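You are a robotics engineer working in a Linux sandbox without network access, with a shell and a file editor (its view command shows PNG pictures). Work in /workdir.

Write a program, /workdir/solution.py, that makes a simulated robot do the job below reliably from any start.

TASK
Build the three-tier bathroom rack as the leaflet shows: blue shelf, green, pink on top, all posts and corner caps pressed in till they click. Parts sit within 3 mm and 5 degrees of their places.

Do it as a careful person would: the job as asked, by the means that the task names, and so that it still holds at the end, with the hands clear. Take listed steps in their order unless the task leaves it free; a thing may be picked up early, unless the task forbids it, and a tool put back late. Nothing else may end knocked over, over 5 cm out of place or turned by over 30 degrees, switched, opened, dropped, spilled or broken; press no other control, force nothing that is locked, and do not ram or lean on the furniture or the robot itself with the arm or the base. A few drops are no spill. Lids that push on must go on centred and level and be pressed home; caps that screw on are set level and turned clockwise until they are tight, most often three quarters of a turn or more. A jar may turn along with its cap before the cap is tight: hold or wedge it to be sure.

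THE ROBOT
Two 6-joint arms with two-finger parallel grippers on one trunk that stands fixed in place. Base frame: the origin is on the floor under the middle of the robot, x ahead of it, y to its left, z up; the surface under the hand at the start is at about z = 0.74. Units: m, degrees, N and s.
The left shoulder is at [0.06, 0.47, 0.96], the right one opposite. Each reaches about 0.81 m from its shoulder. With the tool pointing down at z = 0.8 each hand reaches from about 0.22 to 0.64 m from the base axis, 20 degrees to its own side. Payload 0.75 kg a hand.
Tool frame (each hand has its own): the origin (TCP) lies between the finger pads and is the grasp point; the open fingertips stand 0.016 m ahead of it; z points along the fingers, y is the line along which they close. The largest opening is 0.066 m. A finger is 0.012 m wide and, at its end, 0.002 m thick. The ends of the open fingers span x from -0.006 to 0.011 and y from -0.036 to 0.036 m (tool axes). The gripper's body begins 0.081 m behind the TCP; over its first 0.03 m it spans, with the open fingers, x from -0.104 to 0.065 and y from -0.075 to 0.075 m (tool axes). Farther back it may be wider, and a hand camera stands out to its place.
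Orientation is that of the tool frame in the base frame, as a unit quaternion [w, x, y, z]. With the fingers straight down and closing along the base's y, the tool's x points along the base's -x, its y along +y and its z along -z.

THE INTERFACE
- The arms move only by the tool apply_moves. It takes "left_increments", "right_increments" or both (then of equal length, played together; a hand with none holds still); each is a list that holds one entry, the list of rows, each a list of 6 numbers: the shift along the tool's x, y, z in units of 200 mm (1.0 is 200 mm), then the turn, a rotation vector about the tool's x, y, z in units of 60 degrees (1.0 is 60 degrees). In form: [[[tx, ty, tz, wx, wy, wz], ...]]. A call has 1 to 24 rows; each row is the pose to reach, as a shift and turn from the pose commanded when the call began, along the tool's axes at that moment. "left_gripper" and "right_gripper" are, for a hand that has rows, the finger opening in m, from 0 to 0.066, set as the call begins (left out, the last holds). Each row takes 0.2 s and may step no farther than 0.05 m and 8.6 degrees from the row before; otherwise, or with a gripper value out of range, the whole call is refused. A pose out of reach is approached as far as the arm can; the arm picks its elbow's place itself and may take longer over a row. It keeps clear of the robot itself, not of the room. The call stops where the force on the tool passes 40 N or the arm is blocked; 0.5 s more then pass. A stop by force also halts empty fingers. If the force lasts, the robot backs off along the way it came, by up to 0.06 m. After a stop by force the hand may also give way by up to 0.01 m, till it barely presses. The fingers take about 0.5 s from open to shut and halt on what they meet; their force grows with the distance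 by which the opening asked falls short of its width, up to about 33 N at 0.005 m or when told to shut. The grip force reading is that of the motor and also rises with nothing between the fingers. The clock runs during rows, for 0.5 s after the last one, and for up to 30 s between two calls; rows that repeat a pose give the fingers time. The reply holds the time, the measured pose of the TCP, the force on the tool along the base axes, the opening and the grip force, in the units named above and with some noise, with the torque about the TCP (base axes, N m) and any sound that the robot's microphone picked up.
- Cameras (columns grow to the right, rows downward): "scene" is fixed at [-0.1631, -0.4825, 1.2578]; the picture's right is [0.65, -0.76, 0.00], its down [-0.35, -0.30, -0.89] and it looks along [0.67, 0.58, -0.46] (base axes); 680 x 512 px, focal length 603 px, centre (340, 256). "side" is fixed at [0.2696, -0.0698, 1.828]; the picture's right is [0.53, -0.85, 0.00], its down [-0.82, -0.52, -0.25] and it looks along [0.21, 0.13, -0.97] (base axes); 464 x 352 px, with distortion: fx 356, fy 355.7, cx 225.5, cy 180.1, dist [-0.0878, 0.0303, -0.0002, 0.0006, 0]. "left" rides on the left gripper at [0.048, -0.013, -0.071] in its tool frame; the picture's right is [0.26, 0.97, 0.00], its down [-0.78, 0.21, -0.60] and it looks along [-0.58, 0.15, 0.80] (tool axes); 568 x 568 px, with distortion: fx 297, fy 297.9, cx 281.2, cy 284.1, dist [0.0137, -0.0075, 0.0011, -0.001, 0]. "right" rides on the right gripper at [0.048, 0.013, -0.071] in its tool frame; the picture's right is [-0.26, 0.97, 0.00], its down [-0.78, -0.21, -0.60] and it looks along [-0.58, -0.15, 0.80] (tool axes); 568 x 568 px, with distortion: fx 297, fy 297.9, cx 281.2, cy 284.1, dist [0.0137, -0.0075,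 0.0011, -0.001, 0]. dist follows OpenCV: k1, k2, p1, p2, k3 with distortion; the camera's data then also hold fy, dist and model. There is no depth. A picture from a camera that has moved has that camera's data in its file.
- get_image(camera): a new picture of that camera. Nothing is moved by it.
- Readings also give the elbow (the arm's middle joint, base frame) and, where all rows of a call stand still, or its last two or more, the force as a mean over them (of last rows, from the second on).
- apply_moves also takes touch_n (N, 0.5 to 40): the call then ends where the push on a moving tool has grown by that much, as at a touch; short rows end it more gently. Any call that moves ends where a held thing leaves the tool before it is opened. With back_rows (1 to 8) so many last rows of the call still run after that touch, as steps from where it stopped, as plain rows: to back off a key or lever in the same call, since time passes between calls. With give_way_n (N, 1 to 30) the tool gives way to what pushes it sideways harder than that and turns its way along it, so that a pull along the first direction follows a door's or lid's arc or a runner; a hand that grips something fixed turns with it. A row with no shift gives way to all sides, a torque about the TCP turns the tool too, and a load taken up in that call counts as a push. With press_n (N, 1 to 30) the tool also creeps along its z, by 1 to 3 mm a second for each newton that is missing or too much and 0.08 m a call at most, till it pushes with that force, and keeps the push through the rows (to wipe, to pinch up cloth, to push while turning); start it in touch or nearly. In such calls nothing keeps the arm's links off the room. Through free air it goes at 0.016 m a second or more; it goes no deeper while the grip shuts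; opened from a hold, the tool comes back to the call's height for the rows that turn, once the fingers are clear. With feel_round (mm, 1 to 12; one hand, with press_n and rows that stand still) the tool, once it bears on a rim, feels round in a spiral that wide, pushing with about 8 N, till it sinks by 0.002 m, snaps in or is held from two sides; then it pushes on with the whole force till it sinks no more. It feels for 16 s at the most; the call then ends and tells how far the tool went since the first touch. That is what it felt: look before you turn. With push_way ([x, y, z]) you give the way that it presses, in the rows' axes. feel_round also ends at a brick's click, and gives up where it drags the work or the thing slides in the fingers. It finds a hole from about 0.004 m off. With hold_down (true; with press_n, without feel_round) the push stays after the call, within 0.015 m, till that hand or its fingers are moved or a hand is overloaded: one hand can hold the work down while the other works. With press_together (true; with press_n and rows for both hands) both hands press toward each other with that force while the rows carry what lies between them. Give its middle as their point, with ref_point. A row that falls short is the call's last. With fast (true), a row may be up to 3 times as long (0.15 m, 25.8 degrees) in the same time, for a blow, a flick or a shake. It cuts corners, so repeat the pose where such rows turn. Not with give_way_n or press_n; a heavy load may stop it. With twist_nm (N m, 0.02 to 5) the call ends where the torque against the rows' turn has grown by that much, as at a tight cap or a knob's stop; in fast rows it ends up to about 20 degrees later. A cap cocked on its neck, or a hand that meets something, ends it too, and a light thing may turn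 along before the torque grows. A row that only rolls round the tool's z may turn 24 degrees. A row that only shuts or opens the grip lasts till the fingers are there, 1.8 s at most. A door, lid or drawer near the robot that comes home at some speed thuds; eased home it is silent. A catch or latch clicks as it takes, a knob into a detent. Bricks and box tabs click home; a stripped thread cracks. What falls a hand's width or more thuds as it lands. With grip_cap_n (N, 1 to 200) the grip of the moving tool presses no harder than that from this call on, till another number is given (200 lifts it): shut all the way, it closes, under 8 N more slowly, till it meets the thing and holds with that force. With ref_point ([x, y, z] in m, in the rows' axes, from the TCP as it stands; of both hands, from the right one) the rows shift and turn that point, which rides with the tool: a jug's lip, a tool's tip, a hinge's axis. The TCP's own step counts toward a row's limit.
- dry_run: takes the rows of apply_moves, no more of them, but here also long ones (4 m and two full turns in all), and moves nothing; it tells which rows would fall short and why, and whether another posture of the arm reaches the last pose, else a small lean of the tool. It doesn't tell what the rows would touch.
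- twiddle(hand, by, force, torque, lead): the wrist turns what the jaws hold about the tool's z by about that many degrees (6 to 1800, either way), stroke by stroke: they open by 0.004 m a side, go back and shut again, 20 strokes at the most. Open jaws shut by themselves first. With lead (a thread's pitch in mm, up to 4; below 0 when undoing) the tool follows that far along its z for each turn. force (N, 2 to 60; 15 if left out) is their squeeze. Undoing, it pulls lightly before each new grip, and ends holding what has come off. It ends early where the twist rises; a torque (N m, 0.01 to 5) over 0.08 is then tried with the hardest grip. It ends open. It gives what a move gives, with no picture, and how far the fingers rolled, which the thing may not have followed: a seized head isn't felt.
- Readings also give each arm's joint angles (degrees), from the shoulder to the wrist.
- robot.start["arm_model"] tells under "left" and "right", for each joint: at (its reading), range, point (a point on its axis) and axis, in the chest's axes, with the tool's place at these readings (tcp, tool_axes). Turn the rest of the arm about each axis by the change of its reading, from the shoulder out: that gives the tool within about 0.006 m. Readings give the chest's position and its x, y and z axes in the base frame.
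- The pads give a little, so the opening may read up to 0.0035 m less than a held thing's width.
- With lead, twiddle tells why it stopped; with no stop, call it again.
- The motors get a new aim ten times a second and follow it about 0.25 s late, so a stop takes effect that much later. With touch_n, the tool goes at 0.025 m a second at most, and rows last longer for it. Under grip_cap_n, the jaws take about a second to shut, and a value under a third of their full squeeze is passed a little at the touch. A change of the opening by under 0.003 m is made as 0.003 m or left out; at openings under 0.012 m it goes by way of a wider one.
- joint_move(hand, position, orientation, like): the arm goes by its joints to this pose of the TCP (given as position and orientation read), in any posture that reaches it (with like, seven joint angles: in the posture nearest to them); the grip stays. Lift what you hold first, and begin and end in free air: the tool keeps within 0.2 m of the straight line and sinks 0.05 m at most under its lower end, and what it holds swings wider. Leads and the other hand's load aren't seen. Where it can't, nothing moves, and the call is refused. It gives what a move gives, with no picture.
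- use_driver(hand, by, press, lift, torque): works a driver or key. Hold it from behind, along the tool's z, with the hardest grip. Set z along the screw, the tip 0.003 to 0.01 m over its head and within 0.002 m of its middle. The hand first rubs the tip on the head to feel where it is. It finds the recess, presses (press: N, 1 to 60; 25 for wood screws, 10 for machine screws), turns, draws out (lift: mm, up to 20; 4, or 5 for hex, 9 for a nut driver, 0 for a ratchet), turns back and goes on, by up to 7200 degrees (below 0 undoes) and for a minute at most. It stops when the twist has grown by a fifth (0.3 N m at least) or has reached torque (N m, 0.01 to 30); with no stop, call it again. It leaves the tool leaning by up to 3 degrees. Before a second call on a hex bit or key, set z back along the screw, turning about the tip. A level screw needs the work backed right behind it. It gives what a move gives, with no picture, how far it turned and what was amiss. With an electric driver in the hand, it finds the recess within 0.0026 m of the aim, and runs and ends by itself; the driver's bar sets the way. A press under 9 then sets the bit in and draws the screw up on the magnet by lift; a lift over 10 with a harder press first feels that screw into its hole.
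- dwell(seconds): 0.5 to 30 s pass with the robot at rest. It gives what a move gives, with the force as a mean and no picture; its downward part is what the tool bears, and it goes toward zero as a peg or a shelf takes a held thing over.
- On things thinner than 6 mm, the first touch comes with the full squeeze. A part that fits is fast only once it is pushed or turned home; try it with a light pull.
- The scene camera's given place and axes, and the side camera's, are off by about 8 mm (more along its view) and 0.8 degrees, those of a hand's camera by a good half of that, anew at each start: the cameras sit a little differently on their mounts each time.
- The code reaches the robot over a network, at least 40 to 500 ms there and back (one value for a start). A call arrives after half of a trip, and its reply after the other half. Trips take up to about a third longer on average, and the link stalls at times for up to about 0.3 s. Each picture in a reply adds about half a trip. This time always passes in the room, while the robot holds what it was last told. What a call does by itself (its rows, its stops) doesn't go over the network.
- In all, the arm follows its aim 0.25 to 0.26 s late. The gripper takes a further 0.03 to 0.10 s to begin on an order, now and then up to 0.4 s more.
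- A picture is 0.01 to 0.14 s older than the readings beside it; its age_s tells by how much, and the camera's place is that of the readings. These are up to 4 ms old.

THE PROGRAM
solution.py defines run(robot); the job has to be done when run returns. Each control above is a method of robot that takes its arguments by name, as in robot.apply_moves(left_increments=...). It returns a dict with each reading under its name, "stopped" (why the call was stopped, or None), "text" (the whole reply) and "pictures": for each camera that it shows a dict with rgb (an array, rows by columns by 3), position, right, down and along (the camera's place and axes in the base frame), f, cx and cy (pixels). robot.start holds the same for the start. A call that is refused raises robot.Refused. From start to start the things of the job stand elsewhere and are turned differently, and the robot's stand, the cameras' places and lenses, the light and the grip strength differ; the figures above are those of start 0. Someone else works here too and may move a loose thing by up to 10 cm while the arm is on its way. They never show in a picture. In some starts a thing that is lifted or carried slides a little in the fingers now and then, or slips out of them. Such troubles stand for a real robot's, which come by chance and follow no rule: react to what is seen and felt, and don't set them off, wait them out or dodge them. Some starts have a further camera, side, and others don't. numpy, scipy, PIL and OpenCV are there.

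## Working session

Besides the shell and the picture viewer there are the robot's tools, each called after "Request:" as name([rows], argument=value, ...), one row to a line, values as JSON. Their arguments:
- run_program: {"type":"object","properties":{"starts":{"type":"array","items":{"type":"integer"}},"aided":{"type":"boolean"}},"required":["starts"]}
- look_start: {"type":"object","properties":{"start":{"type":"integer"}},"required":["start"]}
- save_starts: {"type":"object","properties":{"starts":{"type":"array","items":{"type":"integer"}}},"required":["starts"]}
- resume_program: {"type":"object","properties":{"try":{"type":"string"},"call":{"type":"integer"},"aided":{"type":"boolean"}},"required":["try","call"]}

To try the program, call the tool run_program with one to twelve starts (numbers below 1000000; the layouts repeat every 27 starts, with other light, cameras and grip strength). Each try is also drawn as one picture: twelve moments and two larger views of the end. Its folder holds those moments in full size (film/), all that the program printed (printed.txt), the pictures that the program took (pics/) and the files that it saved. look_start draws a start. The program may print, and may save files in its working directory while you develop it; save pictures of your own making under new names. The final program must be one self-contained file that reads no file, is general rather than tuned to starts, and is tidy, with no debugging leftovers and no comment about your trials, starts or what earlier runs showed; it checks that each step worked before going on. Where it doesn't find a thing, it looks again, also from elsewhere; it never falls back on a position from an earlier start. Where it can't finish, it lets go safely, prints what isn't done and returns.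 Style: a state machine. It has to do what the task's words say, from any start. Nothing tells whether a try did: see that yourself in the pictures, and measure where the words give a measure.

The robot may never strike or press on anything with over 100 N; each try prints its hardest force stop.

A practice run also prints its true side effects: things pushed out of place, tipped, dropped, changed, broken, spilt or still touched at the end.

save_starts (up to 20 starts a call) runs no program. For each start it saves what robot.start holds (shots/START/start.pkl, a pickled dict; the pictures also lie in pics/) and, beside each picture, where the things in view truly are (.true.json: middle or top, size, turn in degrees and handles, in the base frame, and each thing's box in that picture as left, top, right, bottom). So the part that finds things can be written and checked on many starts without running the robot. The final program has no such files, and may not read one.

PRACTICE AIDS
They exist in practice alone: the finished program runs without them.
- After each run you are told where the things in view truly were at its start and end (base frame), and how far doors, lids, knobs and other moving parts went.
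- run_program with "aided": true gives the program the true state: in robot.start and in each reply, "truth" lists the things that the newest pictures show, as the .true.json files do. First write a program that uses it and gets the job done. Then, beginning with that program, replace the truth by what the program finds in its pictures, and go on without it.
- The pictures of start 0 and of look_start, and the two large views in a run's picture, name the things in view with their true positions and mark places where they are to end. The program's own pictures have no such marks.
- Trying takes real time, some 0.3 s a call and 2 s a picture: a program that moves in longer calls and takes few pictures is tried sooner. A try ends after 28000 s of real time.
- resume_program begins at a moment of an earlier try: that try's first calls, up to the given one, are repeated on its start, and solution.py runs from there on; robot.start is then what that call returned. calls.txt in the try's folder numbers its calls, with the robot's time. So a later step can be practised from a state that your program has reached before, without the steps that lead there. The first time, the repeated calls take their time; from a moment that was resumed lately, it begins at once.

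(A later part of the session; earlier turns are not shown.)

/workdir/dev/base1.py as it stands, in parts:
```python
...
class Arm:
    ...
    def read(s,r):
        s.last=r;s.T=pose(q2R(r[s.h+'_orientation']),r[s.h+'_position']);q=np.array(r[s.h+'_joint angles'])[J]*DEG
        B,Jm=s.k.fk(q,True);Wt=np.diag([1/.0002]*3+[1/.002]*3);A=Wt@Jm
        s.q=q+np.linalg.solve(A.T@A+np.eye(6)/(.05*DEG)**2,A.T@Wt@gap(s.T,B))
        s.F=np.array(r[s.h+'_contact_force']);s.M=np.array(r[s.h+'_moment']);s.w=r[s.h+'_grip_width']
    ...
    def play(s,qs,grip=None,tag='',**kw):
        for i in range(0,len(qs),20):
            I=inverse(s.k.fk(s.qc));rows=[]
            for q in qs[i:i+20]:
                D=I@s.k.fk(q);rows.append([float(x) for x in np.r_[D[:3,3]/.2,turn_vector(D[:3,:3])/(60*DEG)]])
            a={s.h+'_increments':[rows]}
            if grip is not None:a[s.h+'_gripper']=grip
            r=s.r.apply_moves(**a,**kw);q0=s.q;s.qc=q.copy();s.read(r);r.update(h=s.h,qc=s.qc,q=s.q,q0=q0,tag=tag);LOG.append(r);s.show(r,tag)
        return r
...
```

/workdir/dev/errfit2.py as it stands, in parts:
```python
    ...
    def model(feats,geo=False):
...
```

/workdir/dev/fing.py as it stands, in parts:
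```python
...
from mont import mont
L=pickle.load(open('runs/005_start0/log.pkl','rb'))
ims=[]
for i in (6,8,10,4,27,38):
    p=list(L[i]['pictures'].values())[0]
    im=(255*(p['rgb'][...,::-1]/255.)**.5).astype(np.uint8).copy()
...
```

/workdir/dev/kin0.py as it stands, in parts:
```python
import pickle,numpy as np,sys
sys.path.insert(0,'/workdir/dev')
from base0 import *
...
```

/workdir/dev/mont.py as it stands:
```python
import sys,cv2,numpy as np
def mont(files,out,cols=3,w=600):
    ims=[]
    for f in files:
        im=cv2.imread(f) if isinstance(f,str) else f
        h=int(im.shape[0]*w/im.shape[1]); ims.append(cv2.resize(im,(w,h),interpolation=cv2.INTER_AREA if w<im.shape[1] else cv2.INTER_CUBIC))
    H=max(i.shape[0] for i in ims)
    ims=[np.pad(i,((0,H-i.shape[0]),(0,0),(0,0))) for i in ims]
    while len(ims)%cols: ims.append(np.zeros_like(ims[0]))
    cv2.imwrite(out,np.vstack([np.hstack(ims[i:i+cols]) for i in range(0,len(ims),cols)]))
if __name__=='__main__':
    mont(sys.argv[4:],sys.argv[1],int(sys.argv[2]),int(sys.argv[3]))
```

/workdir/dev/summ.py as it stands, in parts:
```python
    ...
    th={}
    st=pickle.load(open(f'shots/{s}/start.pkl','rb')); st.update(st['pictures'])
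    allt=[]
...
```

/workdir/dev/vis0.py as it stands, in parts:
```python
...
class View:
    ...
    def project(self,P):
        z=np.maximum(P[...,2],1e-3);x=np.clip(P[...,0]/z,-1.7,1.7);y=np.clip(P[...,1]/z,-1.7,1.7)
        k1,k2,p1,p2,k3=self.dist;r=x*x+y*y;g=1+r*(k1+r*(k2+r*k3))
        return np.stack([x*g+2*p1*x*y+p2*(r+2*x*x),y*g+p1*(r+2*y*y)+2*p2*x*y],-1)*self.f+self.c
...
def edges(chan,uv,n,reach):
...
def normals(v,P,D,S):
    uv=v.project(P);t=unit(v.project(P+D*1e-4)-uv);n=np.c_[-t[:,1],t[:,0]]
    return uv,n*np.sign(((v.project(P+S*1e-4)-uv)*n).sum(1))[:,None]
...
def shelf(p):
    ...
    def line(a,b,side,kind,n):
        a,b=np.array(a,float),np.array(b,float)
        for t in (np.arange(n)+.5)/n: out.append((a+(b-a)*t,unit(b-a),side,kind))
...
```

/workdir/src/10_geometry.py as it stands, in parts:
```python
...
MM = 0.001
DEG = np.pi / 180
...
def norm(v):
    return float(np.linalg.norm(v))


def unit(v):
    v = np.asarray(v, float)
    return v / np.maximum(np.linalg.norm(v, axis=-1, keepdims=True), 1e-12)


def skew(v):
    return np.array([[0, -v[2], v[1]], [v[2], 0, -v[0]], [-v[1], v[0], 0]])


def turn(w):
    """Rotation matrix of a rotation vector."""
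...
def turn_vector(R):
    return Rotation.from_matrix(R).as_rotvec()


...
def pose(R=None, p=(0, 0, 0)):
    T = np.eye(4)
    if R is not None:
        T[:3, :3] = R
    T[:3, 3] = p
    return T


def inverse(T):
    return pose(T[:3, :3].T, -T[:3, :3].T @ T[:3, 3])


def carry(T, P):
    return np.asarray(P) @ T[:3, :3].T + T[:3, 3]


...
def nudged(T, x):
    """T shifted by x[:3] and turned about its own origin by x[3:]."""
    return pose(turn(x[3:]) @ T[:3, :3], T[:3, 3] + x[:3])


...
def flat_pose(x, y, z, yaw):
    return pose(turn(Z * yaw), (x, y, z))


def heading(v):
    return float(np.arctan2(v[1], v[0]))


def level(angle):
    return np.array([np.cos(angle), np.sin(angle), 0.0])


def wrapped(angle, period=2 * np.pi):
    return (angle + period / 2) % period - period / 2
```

View /workdir/v/a.png

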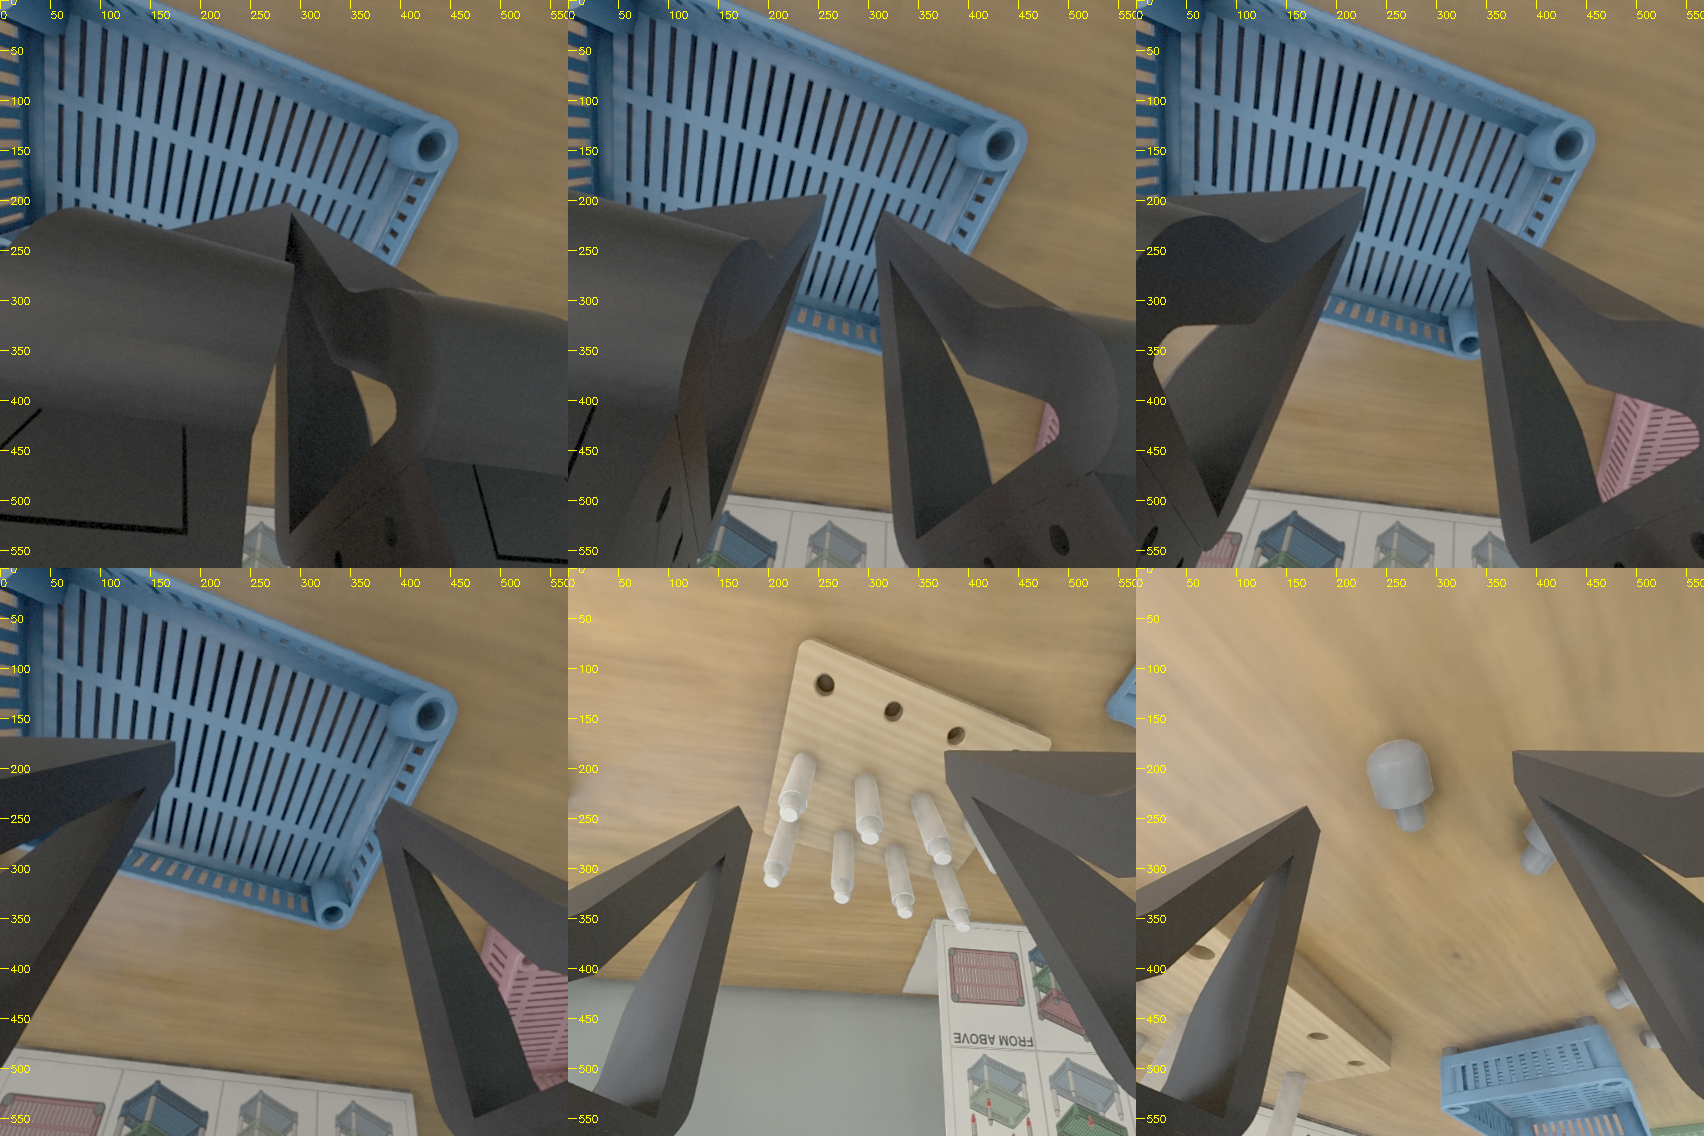

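```bash
cd /workdir; cat > dev/fing2.py <<'E'
import sys,pickle;sys.path.insert(0,'dev')
from vis0 import *
from mont import mont
from scipy.optimize import least_squares
np.set_printoptions(precision=2,suppress=True,linewidth=200)
L=pickle.load(open('runs/005_start0/log.pkl','rb'))
def q2R(q): return Rotation.from_quat([q[1],q[2],q[3],q[0]]).as_matrix()
S=[]
for i,h,w in((6,'left',0),(8,'left',.0182),(10,'left',.035),(4,'left',.066),(27,'right',.066)):
    v=View(L[i]['pictures'][h]);r=L[i-1];T=pose(q2R(r[h+'_orientation']),r[h+'_position']);S.append((v,h,w,inverse(T)@v.T))
print(S[3][3]*1000,S[4][3]*1000)
def verts(p,s,w):
    xa,xb,t0,Xa,Xb,t1,Xc,Xd=p[:8]
    V=[(xa,0,16),(xb,0,16),(xa,t0,16),(xb,t0,16),(Xa,0,-45),(Xb,0,-45),(Xc,t1,-45),(Xd,t1,-45)]
    return np.array([(x,s*(y+w*500),z) for x,y,z in V])*MM
def hull_edges(v,he,V):
    Pc=carry(inverse(he),V);n=Pc[:,:2]/Pc[:,2:]
    idx=cv2.convexHull(n.astype(np.float32),returnPoints=False)[:,0];out=[]
    for a,b in zip(idx,np.roll(idx,-1)):
        if min(a,b)<4: out.append((a,b))
    return out
def pts(p,k,E):
    v,h,w,he=S[k];o=8+(6 if h=='right' else 0);he=nudged(he,np.r_[p[o:o+3]*MM,p[o+3:o+6]*DEG]);P=[];D=[];I=[]
    for s in(1,-1):
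        V=verts(p,s,w)
        if (k,s) not in E:E[k,s]=hull_edges(v,he,V)
        for a,b in E[k,s]:
            n=3 if max(a,b)<4 else 30
            for t in (np.arange(n)+.5)/n:P.append(V[a]+(V[b]-V[a])*t);D.append(unit(V[b]-V[a]));I.append(unit(V.mean(0)-P[-1]))
    Ti=inverse(he);return normals(v,carry(Ti,np.array(P)),np.array(D)@Ti[:3,:3].T,np.array(I)@Ti[:3,:3].T)
p=np.r_[6,-6,2,18,-18,18,18,-18,np.zeros(12)].astype(float);p0=p.copy()
for reach in(30,25,20,12,8,5,3,3,2):
    E={};M=[]
    for k in range(1,5):
        uv,n=pts(p,k,E);ch=-cv2.GaussianBlur(np.minimum(S[k][0].rgb.max(2),80),(0,0),1);d,g=edges(ch,uv,n,reach)
        ok=(uv>5).all(1)&(uv<563).all(1)&(g>3);M.append((uv+n*d[:,None],n,ok))
    def res(p):
        return np.concatenate([(((M[k-1][0]-pts(p,k,E)[0])*M[k-1][1]).sum(1))[M[k-1][2]] for k in range(1,5)]+[(p-p0)/np.r_[.7,.7,1,[20]*5,[4]*3,[.5]*3,[4]*3,[.5]*3]*.5])
    s=least_squares(res,p,loss='cauchy',f_scale=reach/4);p=s.x;print(reach,p,np.median(np.abs(s.fun)))
ims=[]
for k in range(5):
    im=(255*(S[k][0].rgb[...,::-1]/255.)**.5).astype(np.uint8).copy()
    for u in pts(p,k,{})[0]:cv2.circle(im,tuple(np.rint(u).astype(int)),1,(0,255,255),-1)
    ims.append(im)
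mont(ims,'v/a.png',3,568)
E
python3 dev/fing2.py
```

```text
[[ 256.84 -776.74 -575.07   47.56]
 [ 966.45  205.63  153.9   -12.95]
 [  -1.28 -595.31  803.5   -70.96]
 [   0.      0.      0.   1000.  ]] [[-254.71 -775.18 -578.11   47.81]
 [ 967.02 -204.72 -151.55   13.15]
 [  -0.88 -597.65  801.76  -70.4 ]
 [   0.      0.      0.   1000.  ]]
30 [  3.88  -3.47   2.13  14.66 -16.48  25.74  10.02 -18.    -3.15  -1.42   9.41  -1.66   1.97   0.4   -8.14  -2.49  -1.39  -1.02  -0.24  -0.13] 3.1781298947849734
25 [  4.03  -3.75  -0.97  13.96 -15.21  35.09   8.85 -18.     1.64  -4.97  22.65  -4.27  -4.95  -1.1   -9.    -1.28  -6.05  -1.96  -0.08   1.64] 1.8641192097675836
20 [  3.13  -2.35  -0.36   8.05 -18.27  35.49   4.8  -18.    -0.25  -5.86  20.28  -4.92  -3.16  -1.08 -13.95  -1.38 -11.22  -1.86   3.11   1.49] 1.58921932758666
12 [  3.33  -1.31  -0.44   7.16 -15.6   36.29   7.44 -18.     3.41  -7.23  23.5   -6.01  -6.76  -1.6  -10.28  -0.93  -9.87  -1.85   1.26   1.87] 0.9566525305240826
8 [  4.8    0.37  -0.51  14.03 -12.66  39.06   8.4  -18.     6.81  -7.14  24.69  -6.17  -8.54  -1.41  -7.33  -0.97 -11.12  -1.81   0.52   1.75] 0.6622200962186717
5 [  5.53   0.93  -0.32  23.85 -11.13  40.71   8.46 -18.     9.71  -6.88  25.49  -6.43 -10.14  -0.75  -5.82  -1.12 -12.3   -1.89   0.13   1.66] 0.4668510466051134
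3 [  5.86   1.63  -0.19  24.16  -9.85  40.21   9.27 -18.    11.1   -6.76  25.15  -6.34 -10.6   -0.65  -3.96  -3.22 -12.56  -2.16   0.03   0.06] 0.26015902314117845
3 [  5.82  -0.15   0.04  24.29 -11.16  42.02   6.78 -18.     9.99  -6.29  25.57  -5.95 -10.22  -0.39  -5.    -2.62  -9.99  -2.19   0.02   0.59] 0.2820286145879871
2 [  5.94   0.48   0.84  24.52 -10.59  40.97   7.75 -18.    10.97  -6.09  25.39  -6.06 -10.56  -0.1   -4.55  -2.72 -10.65  -2.22   0.03   0.55] 0.23415012374353159
```

View /workdir/v/a.png

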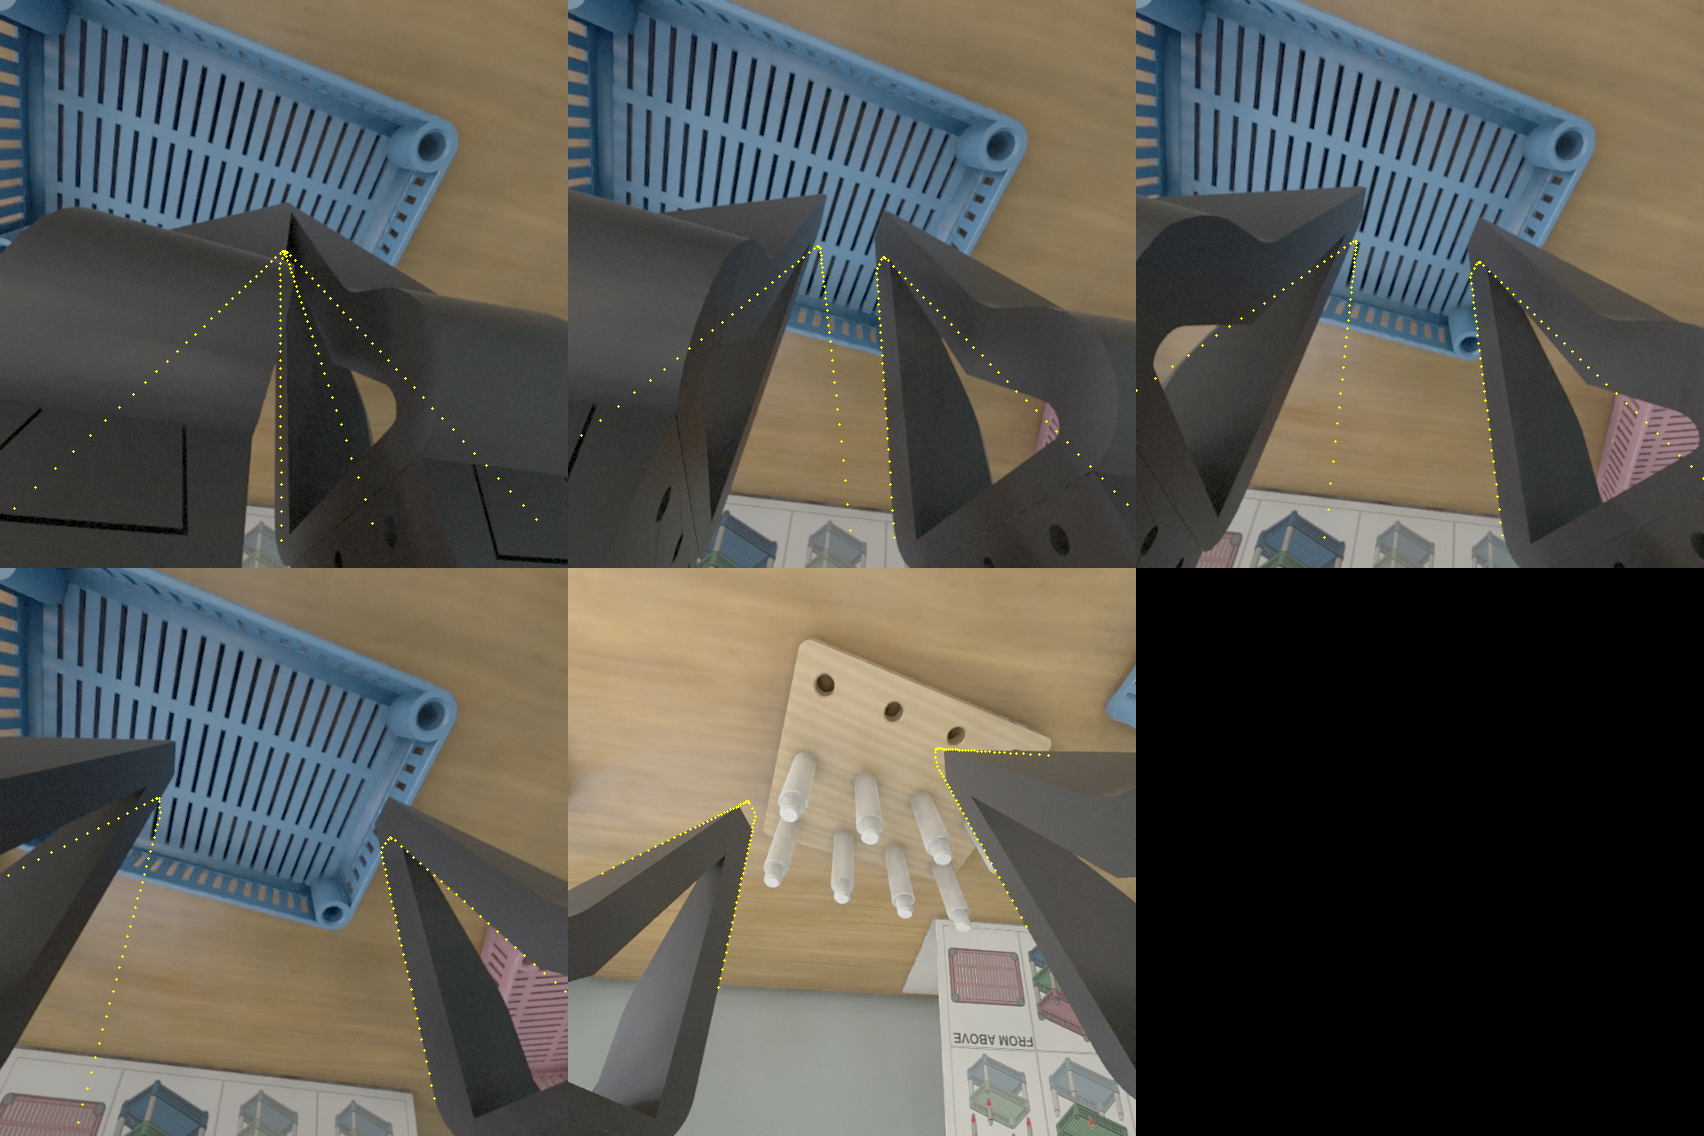

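```bash
cd /workdir; cat > dev/fing2.py <<'E'
import sys,pickle;sys.path.insert(0,'dev')
from vis0 import *
from mont import mont
from scipy.optimize import least_squares
np.set_printoptions(precision=2,suppress=True,linewidth=200)
L=pickle.load(open('runs/005_start0/log.pkl','rb'))
def q2R(q): return Rotation.from_quat([q[1],q[2],q[3],q[0]]).as_matrix()
S=[]
for i,h,w in((6,'left',0),(8,'left',.0182),(10,'left',.035),(4,'left',.066),(27,'right',.066)):
    v=View(L[i]['pictures'][h]);r=L[i-1];T=pose(q2R(r[h+'_orientation']),r[h+'_position']);S.append((v,h,w,inverse(T)@v.T))
# far finger: A,B tip, U upper line end, W lower line end ; near finger same
obs={(1,'far'):[(318,211),(307,235),(440,278),(327,540)],(2,'far'):[(341,219),(331,244),(507,318),(368,545)],(3,'far'):[(389,231),(376,255),(568,337),(441,545)],
(1,'near'):[(256,194),(254,224),(100,211),(135,545)],(2,'near'):[(229,187),(227,217),(0,198),(72,545)],(3,'near'):[(174,174),(174,204),(0,169),(0,495)],
(4,'far'):[(170,238),(184,263),(0,342),(121,545)],(4,'near'):[(377,184),(378,215),(568,185),(568,530)]}
def verts(p,which,h,w):
    q=p[:9] if which=='far' else p[9:18]
    V=np.array([(q[0],q[1],16),(q[2],q[3],16),(q[4],q[5],-35),(q[6],q[7],-35)]);V[:,1]+=w*500
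    s=(1 if which=='far' else -1)*(1 if h=='left' else -1);return V*[1,s,1]*MM
def he_of(p,k):
    v,h,w,he=S[k];o=18+(6 if h=='right' else 0);return nudged(he,np.r_[p[o:o+3]*MM,p[o+3:o+6]*DEG])
p0=np.r_[6,1,-6,0,15,20,-15,3,0,6,0,-6,0,15,20,-15,3,0,np.zeros(12)].astype(float)
sg=np.r_[[1,1,1,.5,20,20,20,20,1]*2,([4]*3+[.5]*3)*2]
def res(p):
    out=[]
    for (k,wh),o in obs.items():
        v,h,w,_=S[k];uv=v.project(carry(inverse(he_of(p,k)),verts(p,wh,h,w)));o=np.array(o,float)
        out+=list((uv[:2]-o[:2]).ravel())
        for a in(0,1):
            t=unit(uv[a+2]-uv[a]);d=o[a+2]-uv[a];out.append(t[0]*d[1]-t[1]*d[0])
    return np.r_[out,(p-p0)/sg]
s=least_squares(res,p0);p=s.x;print(p[:9],p[9:18],p[18:]);print(s.fun[:48].reshape(-1,6))
ims=[]
for k in range(5):
    v,h,w,_=S[k];im=(255*(v.rgb[...,::-1]/255.)**.5).astype(np.uint8).copy()
    for wh in('far','near'):
        uv=v.project(carry(inverse(he_of(p,k)),verts(p,wh,h,w)))[[2,0,1,3]];cv2.polylines(im,[np.rint(uv).astype(int)],False,(0,255,255))
    ims.append(im)
mont(ims,'v/a.png',3,400)
E
python3 dev/fing2.py
```

```text
[  5.01   0.25  -4.42   0.04  -6.06  96.25 -21.85   4.71   0.  ] [  5.05   0.55  -4.44  -0.22  15.    26.22 -24.15   6.55   0.  ] [-9.86  1.3   0.88 -0.23 -0.56 -0.38 -7.94 -0.15 -0.59 -0.52  0.15  0.59]
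[[-0.65 -0.02  0.05  2.36 -5.79 -0.29]
 [ 1.95 -1.21  0.35 -0.56  1.76  0.45]
 [ 0.14 -1.7  -0.68 -1.31  1.45  0.15]
 [ 0.69  0.83 -1.39 -0.01 -0.04 -3.02]
 [-0.62  0.39 -1.01  0.49  0.08  4.39]
 [ 0.98 -1.41  1.9   0.48 -0.04 -2.11]
 [ 0.19  1.31 -0.09 -0.17 -0.92  0.34]
 [ 0.84  0.08 -0.32 -0.63  0.04 -0.41]]
```

View /workdir/v/a.png

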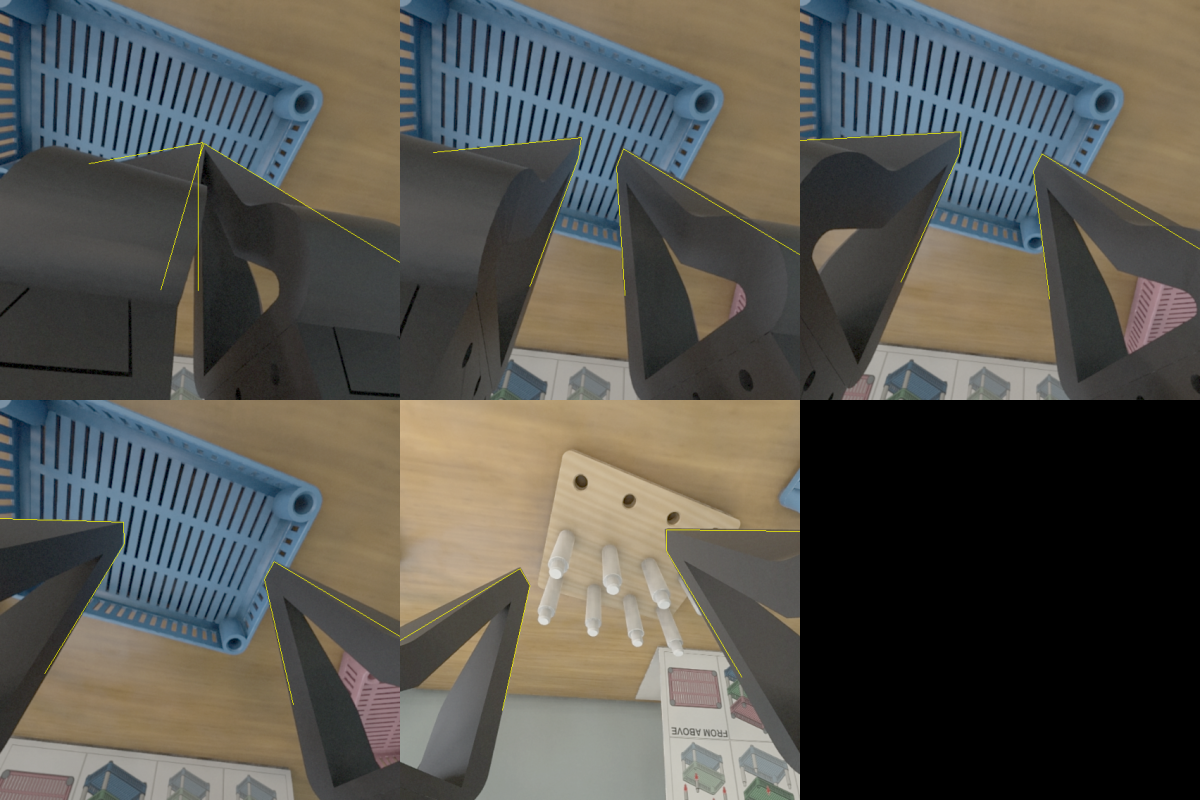

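```bash
cd /workdir; cat > dev/colstat.py <<'E'
import sys,pickle,json,glob;sys.path.insert(0,'dev')
from vis0 import *
import matplotlib;matplotlib.use('Agg')
E
python3 -c "import matplotlib" ; cat > dev/colstat.py <<'E'
import sys,pickle,json,glob;sys.path.insert(0,'dev')
from vis0 import *
np.set_printoptions(precision=2,suppress=True,linewidth=200)
H=np.zeros((300,300));H2=np.zeros((300,300))
for s in range(27):
    st=pickle.load(open(f'shots/{s}/start.pkl','rb'))
    o=[]
    for h in('left','right'):
        im=cv2.GaussianBlur(st['pictures'][h]['rgb'].astype(np.float32),(0,0),1.2)+3
        a=np.log(im[...,0]/im[...,1]);b=np.log(im[...,2]/im[...,1]);m=(a>.15)&(b<-.35)&(im[...,0]>50)
        w=np.median(im[m],0);o.append((w.round(),np.median(a[m]).round(2),np.median(b[m]).round(2)))
        k=im.max(2)>.5*w[0]
        H+=np.histogram2d(a[k],b[k],300,[(-1.5,1.5),(-1.5,1.5)])[0]
        H2+=np.histogram2d(a[k]-np.median(a[m])+.33,b[k]-np.median(b[m])-.65,300,[(-1.5,1.5),(-1.5,1.5)])[0]
    print(s,*o[0],*o[1])
im=np.hstack([np.log1p(H),np.log1p(H2)]);im=cv2.applyColorMap((im/im.max()*255).astype(np.uint8),cv2.COLORMAP_JET);im=cv2.resize(im,None,fx=2.5,fy=2.5)
for o in(0,750):
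  for k in np.arange(-1,1.1,.5):
    c=int((k+1.5)*250);cv2.line(im,(o+c,0),(o+c,750),(255,255,255),1);cv2.line(im,(o,c),(o+750,c),(255,255,255),1);cv2.putText(im,f'b{k}',(o+c,12),0,.4,(255,255,255));cv2.putText(im,f'a{k}',(o,c-2),0,.4,(255,255,255))
cv2.imwrite('v/a.png',im)
E
python3 dev/colstat.py
```

```text
0 [85. 64. 37.] 0.29 -0.55 [132. 100.  58.] 0.28 -0.53
1 [136. 109.  70.] 0.22 -0.43 [143. 111.  69.] 0.25 -0.46
2 [112.  85.  51.] 0.27 -0.5 [100.  80.  49.] 0.23 -0.48
3 [102.  81.  50.] 0.24 -0.49 [109.  88.  54.] 0.2 -0.48
4 [98. 76. 44.] 0.24 -0.53 [142. 113.  65.] 0.23 -0.57
5 [87. 71. 45.] 0.2 -0.46 [105.  80.  49.] 0.28 -0.49
6 [115.  88.  49.] 0.27 -0.59 [134. 102.  59.] 0.27 -0.55
7 [120.  95.  56.] 0.23 -0.52 [124.  96.  55.] 0.25 -0.54
8 [121.  92.  55.] 0.27 -0.52 [119.  89.  52.] 0.3 -0.53
9 [123.  93.  54.] 0.27 -0.53 [134. 102.  61.] 0.27 -0.51
10 [115.  92.  55.] 0.22 -0.49 [113.  86.  50.] 0.28 -0.52
11 [109.  85.  53.] 0.25 -0.47 [102.  81.  53.] 0.22 -0.43
12 [101.  77.  43.] 0.26 -0.56 [122.  94.  56.] 0.27 -0.52
13 [96. 79. 49.] 0.2 -0.45 [115.  89.  52.] 0.26 -0.52
14 [144. 104.  61.] 0.31 -0.55 [155. 121.  74.] 0.25 -0.49
15 [109.  86.  50.] 0.23 -0.51 [119.  92.  54.] 0.26 -0.52
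16 [107.  80.  44.] 0.28 -0.58 [121.  94.  56.] 0.25 -0.51
17 [116.  89.  52.] 0.27 -0.54 [123.  95.  57.] 0.26 -0.52
18 [92. 74. 46.] 0.21 -0.47 [99. 77. 47.] 0.25 -0.49
19 [137. 112.  71.] 0.21 -0.45 [116.  91.  54.] 0.24 -0.51
20 [107.  82.  50.] 0.26 -0.5 [115.  89.  54.] 0.25 -0.5
21 [110.  82.  48.] 0.27 -0.52 [127. 101.  62.] 0.23 -0.48
22 [118.  91.  57.] 0.26 -0.46 [103.  82.  51.] 0.22 -0.47
23 [105.  85.  50.] 0.21 -0.53 [119.  94.  57.] 0.24 -0.5
24 [112.  85.  52.] 0.27 -0.5 [139. 105.  62.] 0.3 -0.54
25 [123.  96.  56.] 0.24 -0.52 [119.  92.  55.] 0.26 -0.52
26 [120.  96.  61.] 0.22 -0.45 [131. 103.  65.] 0.24 -0.47Traceback (most recent call last):
  File "<string>", line 1, in <module>
    import matplotlib
ModuleNotFoundError: No module named 'matplotlib'
```

View /workdir/v/a.png

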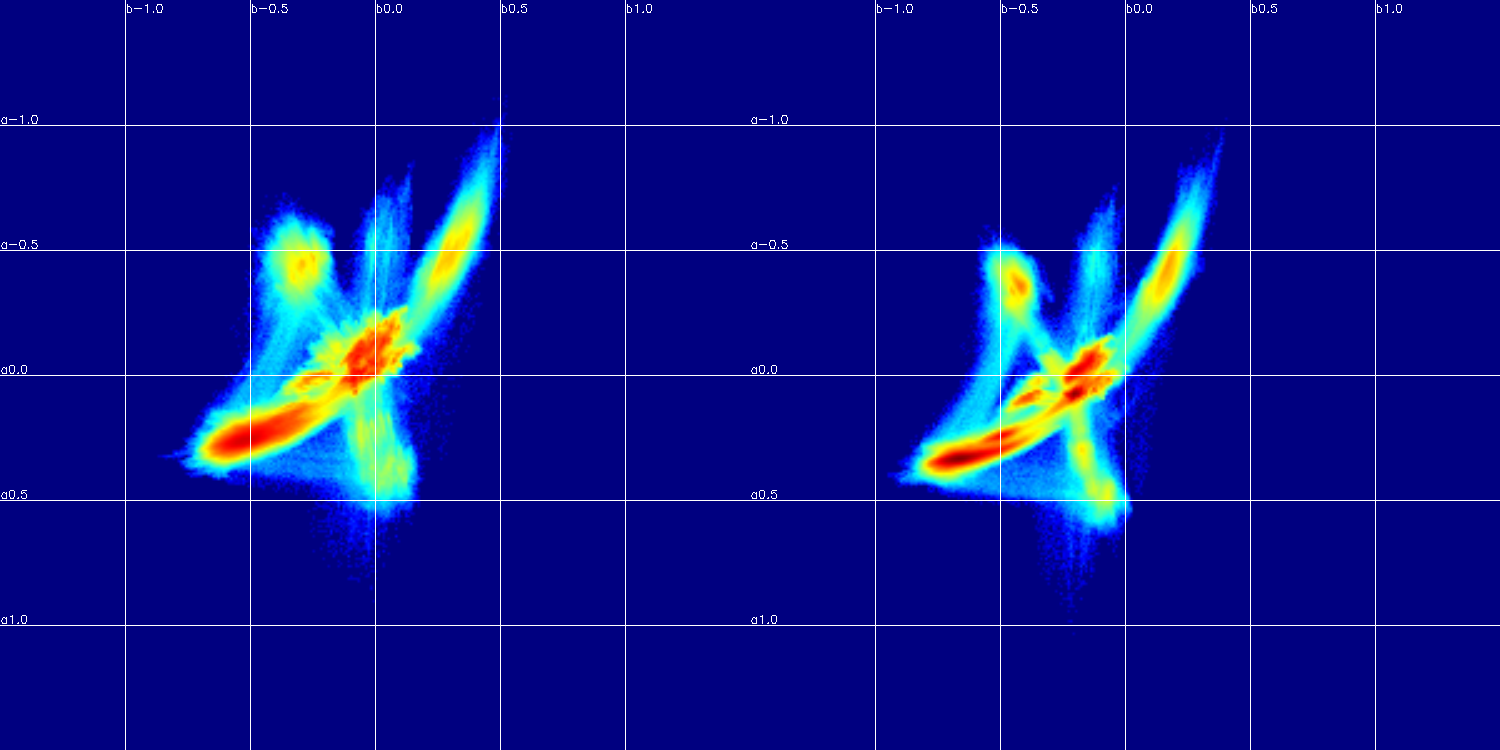

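```bash
cd /workdir; python3 - <<'E'
import pickle
s=pickle.load(open('shots/0/start.pkl','rb'))
print(s['arm_model']['right'])
print({k:v for k,v in s['pictures']['left'].items() if k!='rgb'})
print(s['text'])
print([k for k in s])
L=pickle.load(open('runs/007_start26/log.pkl','rb'))
print(L[5]['text'])
print([l['text'] for l in L if l.get('pictures')][3])
E
```

```text
{'at': [25.69, 6.98, 0.0, 88.09, 0.05, 85.55, 25.54], 'range': [[-175.0, 175.0], [-104.0, 70.0], [0.0, 0.0], [2.0, 178.0], [-175.0, 175.0], [-105.0, 126.0], [-175.0, 175.0]], 'point': [[0.06, -0.47, -0.0481], [0.06, -0.47, 0.0], [0.06, -0.47, 0.0], [0.1461, -0.4286, 0.2905], [0.3256, -0.3422, 0.2729], [0.4154, -0.299, 0.264], [0.4143, -0.2994, 0.1593]], 'axis': [[0.0, 0.0, 1.0], [-0.4335, 0.9011, 0.0], [0.0, 0.0, 0.0], [-0.4335, 0.9011, 0.0], [0.8976, 0.4318, -0.0884], [-0.4334, 0.9012, 0.0008], [-0.0101, -0.0039, -0.9999]], 'slides': [False, False, False, False, False, False, False], 'tcp': [0.4135, -0.2998, 0.0643], 'tool_axes': [[-1.0, -0.0018, 0.0093], [-0.0018, 1.0, -0.0039], [-0.0093, -0.0039, -0.9999]]}
{'position': array([0.2984, 0.0632, 1.0519]), 'right': array([-0.2548,  0.9669,  0.0148]), 'down': array([0.7807, 0.1967, 0.5931]), 'along': array([ 0.5705,  0.1627, -0.805 ]), 'f': 297.0, 'cx': 281.2, 'cy': 284.1, 'fy': 297.9, 'dist': array([ 0.0137, -0.0075,  0.0011, -0.001 ,  0.    ]), 'model': 'radial', 'age_s': 0.103}
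time_s: 0.0
left_position: [0.3456, 0.0768, 0.9808]
left_orientation: [-0.004, 0.001, 1.0, 0.006]
left_contact_force: [-0.5, 0.5, 0.1]
left_moment: [-0.04, -0.04, -0.01]
left_grip_width: 0.066
left_grip_force: 0.1
left_joint angles: [54.0, 27.1, 0.0, 66.6, 0.0, 87.2, 53.9]
left_elbow: [0.171, 0.3169, 1.1999]
right_position: [0.4137, -0.2999, 1.0244]
right_orientation: [-0.004, -0.001, 1.0, -0.002]
right_contact_force: [0.1, -0.2, -0.1]
right_moment: [-0.01, -0.02, -0.01]
right_grip_width: 0.066
right_grip_force: 0.1
right_joint angles: [25.7, 7.0, 0.0, 88.1, 0.0, 85.5, 25.5]
right_elbow: [0.146, -0.4289, 1.2509]
chest position: [-0.0, 0.0, 0.96]
chest axes: [[1.0, 0.0, 0.0], [0.0, 1.0, 0.0], [0.0, 0.0, 1.0]]
['stopped', 'text', 'time_s', 'left_position', 'left_orientation', 'left_contact_force', 'left_moment', 'left_grip_width', 'left_grip_force', 'left_joint angles', 'left_elbow', 'right_position', 'right_orientation', 'right_contact_force', 'right_moment', 'right_grip_width', 'right_grip_force', 'right_joint angles', 'right_elbow', 'chest position', 'chest axes', 'pictures', 'arm_model']
time_s: 6.1
left_position: [0.4028, 0.2, 0.9072]
left_orientation: [0.004, 0.329, 0.944, -0.001]
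left_contact_force: [-6.1, 4.2, -2.8]
left_moment: [0.1, 0.2, 0.02]
left_grip_width: 0.0659
left_grip_force: 0.0
left_joint angles: [38.2, 19.8, 0.0, 92.8, 0.0, 67.0, -0.1]
left_elbow: [0.1838, 0.3721, 1.2221]
right_position: [0.393, -0.2807, 1.054]
right_orientation: [-0.004, -0.001, 1.0, -0.002]
right_contact_force: [-0.2, 0.2, 0.3]
right_moment: [-0.04, -0.02, 0.0]
right_grip_width: 0.0659
right_grip_force: 0.1
right_joint angles: [29.6, 5.0, 0.0, 85.1, 0.1, 90.6, 29.5]
right_elbow: [0.134, -0.4279, 1.2541]
left joints allow a turn about the tool's z of: [170.0, -170.0]
chest position: [-0.0001, 0.0002, 0.9601]
chest axes: [[1.0, 0.0, 0.0], [0.0, 1.0, 0.0], [0.0, 0.0, 1.0]]
taken
```

```bash
cd /workdir; cat > src/00_header.py <<'E'
"""Build the three-tier bathroom rack with two arms.

The hand cameras find the parts, and pictures of the shelves calibrate both
arms. The left hand does all the fitting, pointing straight down. The right
hand fetches the posts and caps and hands them over.
"""
from dataclasses import dataclass
from functools import cached_property
from itertools import product

import cv2
import numpy as np
from scipy.spatial.transform import Rotation


E
cat > src/20_parts.py <<'E'
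# ------------------------------------------------------------------- parts
# A shelf's frame lies in the middle of its top, x along its length.
# A pin is a post or a cap. Its frame lies in the shoulder that comes to rest
# on the shelf, and its z points away from the peg.

TABLE = 0.74
COLOURS = ('blue', 'green', 'pink')
SHELF_HALF = np.array([105.4, 70.5]) * MM
SHELF_WALL = 3.5 * MM
SHELF_FLOOR = 29.85 * MM
SHELF_HEIGHT = {'blue': 42 * MM, 'green': 34 * MM, 'pink': 34 * MM}
HOLES = np.array([[94, 59, 0], [-94, 59, 0], [-94, -59, 0], [94, -59, 0]]) * MM
TIER = 100 * MM
PEG = 14 * MM


def rings(*profile, centre=(0, 0, 0), count=48):
    """Points of a solid of revolution, from (height, radius) pairs in mm."""
    round_ = np.array([level(a) for a in np.arange(count) * 2 * np.pi / count])
    return np.vstack([(round_ * r + Z * z) * MM for z, r in profile]) + centre


@dataclass(frozen=True, eq=False)
class PinKind:
    name: str
    radius: float
    body: float
    top: float
    pieces: tuple


LOWER_PEG = rings((-14, 4.5), (-12.5, 6), (0, 6))
POST = PinKind('post', 9 * MM, 66 * MM, 80 * MM, (
    LOWER_PEG, rings((0, 9), (66, 9)), rings((66, 6), (78.5, 6), (80, 4.5))))
CAP = PinKind('cap', 11 * MM, 18 * MM, 18 * MM, (
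    LOWER_PEG, rings((0, 11), (10, 11), (14, 9.8), (17, 7), (18, 4))))


def shelf_hull(colour):
    """Points whose convex hull is the shelf's."""
    depth = SHELF_HEIGHT[colour] / MM
    return np.vstack([rings((0, 11.4), (-32, 10.8), (-depth, 8), centre=hole, count=16)
                      for hole in HOLES])


def shelf_edges():
    """Points on the edges that a shelf shows from above.

    For each: place, direction, the side on which the plastic is lit, and the
    width of the narrowest feature beside it.
    """
    edges = []

    def line(a, b, side, width, count):
        a, b = np.array(a, float), np.array(b, float)
        for t in (np.arange(count) + 0.5) / count:
            edges.append((a + (b - a) * t, unit(b - a), side, width))

    def arc(centre, radius, middle, half, side, width, count):
        for a in middle + half * ((2 * np.arange(count) + 1) / count - 1):
            edges.append((centre + radius * level(a), level(a + np.pi / 2), side * level(a), width))

    (long_, wide), wall, floor = SHELF_HALF / MM, SHELF_WALL / MM, -SHELF_FLOOR / MM
    for s in (1, -1):
        line((-90, s * wide, 0), (90, s * wide, 0), -s * Y, 30, 40)
        line((s * long_, -55, 0), (s * long_, 55, 0), -s * X, 30, 25)
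        line((-82, s * (wide - wall), 0), (82, s * (wide - wall), 0), s * Y, 12, 30)
        line((s * (long_ - wall), -47, 0), (s * (long_ - wall), 47, 0), s * X, 12, 18)
    for hole in HOLES / MM:
        outward = heading(np.sign(hole))
        arc(hole, 11.4, outward, 0.8, -1, 30, 6)
        arc(hole, 10.8, outward + np.pi, 1.5, -1, 12, 10)
        arc(hole - 0.7 * Z, 6.1, 0, np.pi, 1, 12, 20)
    for x in np.arange(-9, 10) * 9.585:
        for y0, y1 in ((-59.2, -26.6), (-20.1, 20.1), (26.6, 59.2)):
            for s in (1, -1):
                line((x + s * 1.37, y0 + 2, floor), (x + s * 1.37, y1 - 2, floor), s * X, 4, 3)
            line((x - 1, y0, floor), (x + 1, y0, floor), -Y, 4, 1)
            line((x - 1, y1, floor), (x + 1, y1, floor), Y, 4, 1)
    place, direction, side, width = map(np.array, zip(*edges))
    return place * MM, direction, side, width * MM


SHELF_EDGES = shelf_edges()


E
cat > src/30_vision.py <<'E'
# ------------------------------------------------------------------ vision

WOOD = np.array([0.25, -0.51])      # log(red / green), log(blue / green)
TINT = {'blue': (-1, 0, 1.25), 'green': (-1, 1.45, -0.2), 'pink': (0.5, -1.2, 1.15)}


def ramp(x, low, high):
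    return np.clip((x - low) / (high - low), 0, 1)


def chroma(rgb):
    logs = np.log(np.maximum(rgb, 0) + 3)
    return logs[..., 0] - logs[..., 1], logs[..., 2] - logs[..., 1]


def white_balance(rgb):
    """Gains that give the table in this picture its usual colour and brightness."""
    soft = cv2.GaussianBlur(np.asarray(rgb, np.float32), (0, 0), 1.5)
    a, b = chroma(soft)
    wood = (a > 0.1) & (b < -0.33) & (soft[..., 0] > 45)
    if wood.mean() < 0.03:
        return np.ones(3, np.float32)
    return (90 * np.exp([WOOD[0], 0, WOOD[1]]) / np.median(soft[wood], 0)).astype(np.float32)


def sample(image, uv):
    uv = np.asarray(uv, np.float32)
    return cv2.remap(image, uv[..., 0], uv[..., 1], cv2.INTER_CUBIC, borderMode=cv2.BORDER_REPLICATE)


class Shot:
    """A hand camera's picture, with the arm's joints as it was taken."""

    def __init__(self, arm, picture):
        self.arm, self.q, self.opening = arm, arm.q.copy(), arm.opening
        self.rgb = np.asarray(picture['rgb'], np.float32) * arm.gains
        self.focal = np.array([picture['f'], picture.get('fy', picture['f'])], float)
        self.centre = np.array([picture['cx'], picture['cy']], float)
        self.dist = np.asarray(picture.get('dist', np.zeros(5)), float)
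        self.relocate()

    def relocate(self):
        """Take the camera's place from the arm's calibration as it stands."""
        self.tool = self.arm.pose_at(self.q)
        self.eye = self.tool @ self.arm.mount

    def project(self, P):
        """Pixels of points given in the camera's frame."""
        depth = np.maximum(P[..., 2], 1e-3)
        x, y = np.clip(P[..., 0] / depth, -1.7, 1.7), np.clip(P[..., 1] / depth, -1.7, 1.7)
        k1, k2, p1, p2, k3 = self.dist
        r = x * x + y * y
        g = 1 + r * (k1 + r * (k2 + r * k3))
        return np.stack([x * g + 2 * p1 * x * y + p2 * (r + 2 * x * x),
                         y * g + p1 * (r + 2 * y * y) + 2 * p2 * x * y], -1) * self.focal + self.centre

    def pixels(self, P):
        """Pixels of points given in the base frame."""
        return self.project(carry(inverse(self.eye), P))

    def on_plane(self, uv, height):
        """Where these pixels' rays meet a level plane; far off if they don't."""
        K = np.array([[self.focal[0], 0, self.centre[0]], [0, self.focal[1], self.centre[1]], [0, 0, 1]])
        flat = cv2.undistortPoints(np.asarray(uv, float).reshape(-1, 1, 2), K, self.dist)[:, 0]
        rays = np.c_[flat, np.ones(len(flat))] @ self.eye[:3, :3].T
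        return self.eye[:3, 3] + rays * ((height - self.eye[2, 3]) / np.minimum(rays[:, 2], -0.05))[:, None]

    def lookup(self, image, uv):
        """The image's values at these pixels, and zero outside it."""
        ij = np.rint(uv).astype(int)
        size = np.array(image.shape[1::-1])
        inside = ((ij >= 0) & (ij < size)).all(-1)
        ij = np.clip(ij, 0, size - 1)
        return image[ij[..., 1], ij[..., 0]] * inside

    @cached_property
    def free(self):
        """The pixels that the hand's own fingers leave free."""
        hidden = np.zeros(self.rgb.shape[:2], np.uint8)
        for piece in finger_outlines(self.arm.side, self.opening):
            uv = self.project(carry(inverse(self.arm.mount), piece))
            cv2.fillConvexPoly(hidden, cv2.convexHull(np.rint(uv).astype(np.int32)), 1)
        hidden[[0, -1]] = hidden[:, [0, -1]] = 1
        margin = 4 if self.arm.calibrated else 20
        return cv2.distanceTransform(1 - hidden, cv2.DIST_L2, 3) > margin

    @cached_property
    def soft(self):
        return cv2.GaussianBlur(self.rgb, (0, 0), 1.0)

    @cached_property
    def hues(self):
        return chroma(self.soft)

    @cached_property
    def greyness(self):
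        """How much each pixel looks like white or grey plastic."""
        a, b = self.hues
        return (ramp(b, -0.42, -0.27) * ramp(b, 0.3, 0.18) * ramp(np.abs(a), 0.32, 0.2)).astype(np.float32)

    def coloured(self, colour):
        """The pixels that have this shelf's colour."""
        a, b = self.hues
        hue = {'blue': (a < -0.25) & (b > 0.14), 'green': (a < -0.2) & (b < -0.13),
               'pink': (a > 0.2) & (b > -0.17)}[colour]
        return hue & (self.soft.max(2) > 28)


@dataclass
class Marks:
    """Points of a model, each with the picture edge that it should lie on."""
    points: np.ndarray
    targets: np.ndarray
    normals: np.ndarray
    weights: np.ndarray


@dataclass
class Fit:
    pose: np.ndarray
    information: np.ndarray
    hits: float
    count: int

    @property
    def share(self):
        """The part of the model's visible edges that the pictures bear out."""
        return self.hits / max(self.count, 1)


def belief(shift, spin, axes=np.eye(3)):
    """Information matrix from standard deviations along and about some axes."""
    H = np.zeros((6, 6))
    for k, spread in ((0, shift), (3, spin)):
        H[k:k + 3, k:k + 3] = axes @ np.diag(1 / (np.ones(3) * spread) ** 2) @ axes.T
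    return H


def fit(shots, measure, start, prior, reaches, expected=None):
    """Move a model till it lies on the pictures' edges.

    measure(shot, model pose in the camera, reach) gives the marks; prior says
    how firmly the model is held to the expected pose.
    """
    T, expected = start, start if expected is None else expected
    for reach in reaches:
        found = [(shot, measure(shot, inverse(shot.eye) @ T, reach)) for shot in shots]
        found = [(shot, marks) for shot, marks in found if marks is not None]
        if not found:
            return Fit(T, prior, 0, 0)
        for _ in range(3):
            H, pull, hits = np.zeros((6, 6)), prior @ gap(expected, T), 0
            for shot, marks in found:
                P = carry(inverse(shot.eye) @ T, marks.points)
                error = ((marks.targets - shot.project(P)) * marks.normals).sum(1)
                across = marks.normals * shot.focal / P[:, 2:]
                slope = np.c_[across, -(across * P[:, :2]).sum(1) / P[:, 2]] @ shot.eye[:3, :3].T
                rows = np.c_[slope, np.cross(marks.points @ T[:3, :3].T, slope)]
                weights = marks.weights / (1 + (4 * error / reach) ** 2)
                H += (rows * weights[:, None]).T @ rows
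                pull += rows.T @ (weights * error)
                hits += marks.weights[np.abs(error) < 0.4 * reach].sum()
            T = nudged(T, np.linalg.solve(H + prior, pull))
    return Fit(T, H, hits, sum(len(marks.points) for _, marks in found))


def profiles(image, uv, normals, steps):
    """The image's values across each edge, averaged a little along it."""
    line = uv[:, None] + normals[:, None] * steps[None, :, None]
    along = np.c_[-normals[:, 1], normals[:, 0]][:, None]
    return sum(sample(image, line + k * along) for k in (-1, 0, 1)) / 3


def best_peaks(slopes, merit, steps, reach):
    """For each profile, where its best rise lies and how good it is."""
    peak = (slopes[:, 1:-1] >= slopes[:, 2:]) & (slopes[:, 1:-1] > slopes[:, :-2])
    merit = np.where(peak, np.maximum(merit[:, 1:-1], 0), 0)
    rows, best = np.arange(len(slopes)), (merit * np.exp(-0.5 * (steps[1:-1] / reach) ** 2)).argmax(1)
    a, b, c = (slopes[rows, best + k] for k in range(3))
    fine = 0.25 * np.clip((a - c) / np.minimum(a - 2 * b + c, -1e-6), -1, 1)
    return steps[best + 1] + fine, merit[rows, best]


def shelf_marks(colour):
    """Measures the rim, holes and floor slots of a shelf."""
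    channels = {}

    def measure(shot, T, reach):
        if shot not in channels:
            channels[shot] = cv2.GaussianBlur(shot.rgb @ np.float32(TINT[colour]), (0, 0), 0.6)
        place, direction, side, width = SHELF_EDGES
        P, eye = carry(T, place), inverse(T)[:3, 3]
        uv = shot.project(P)
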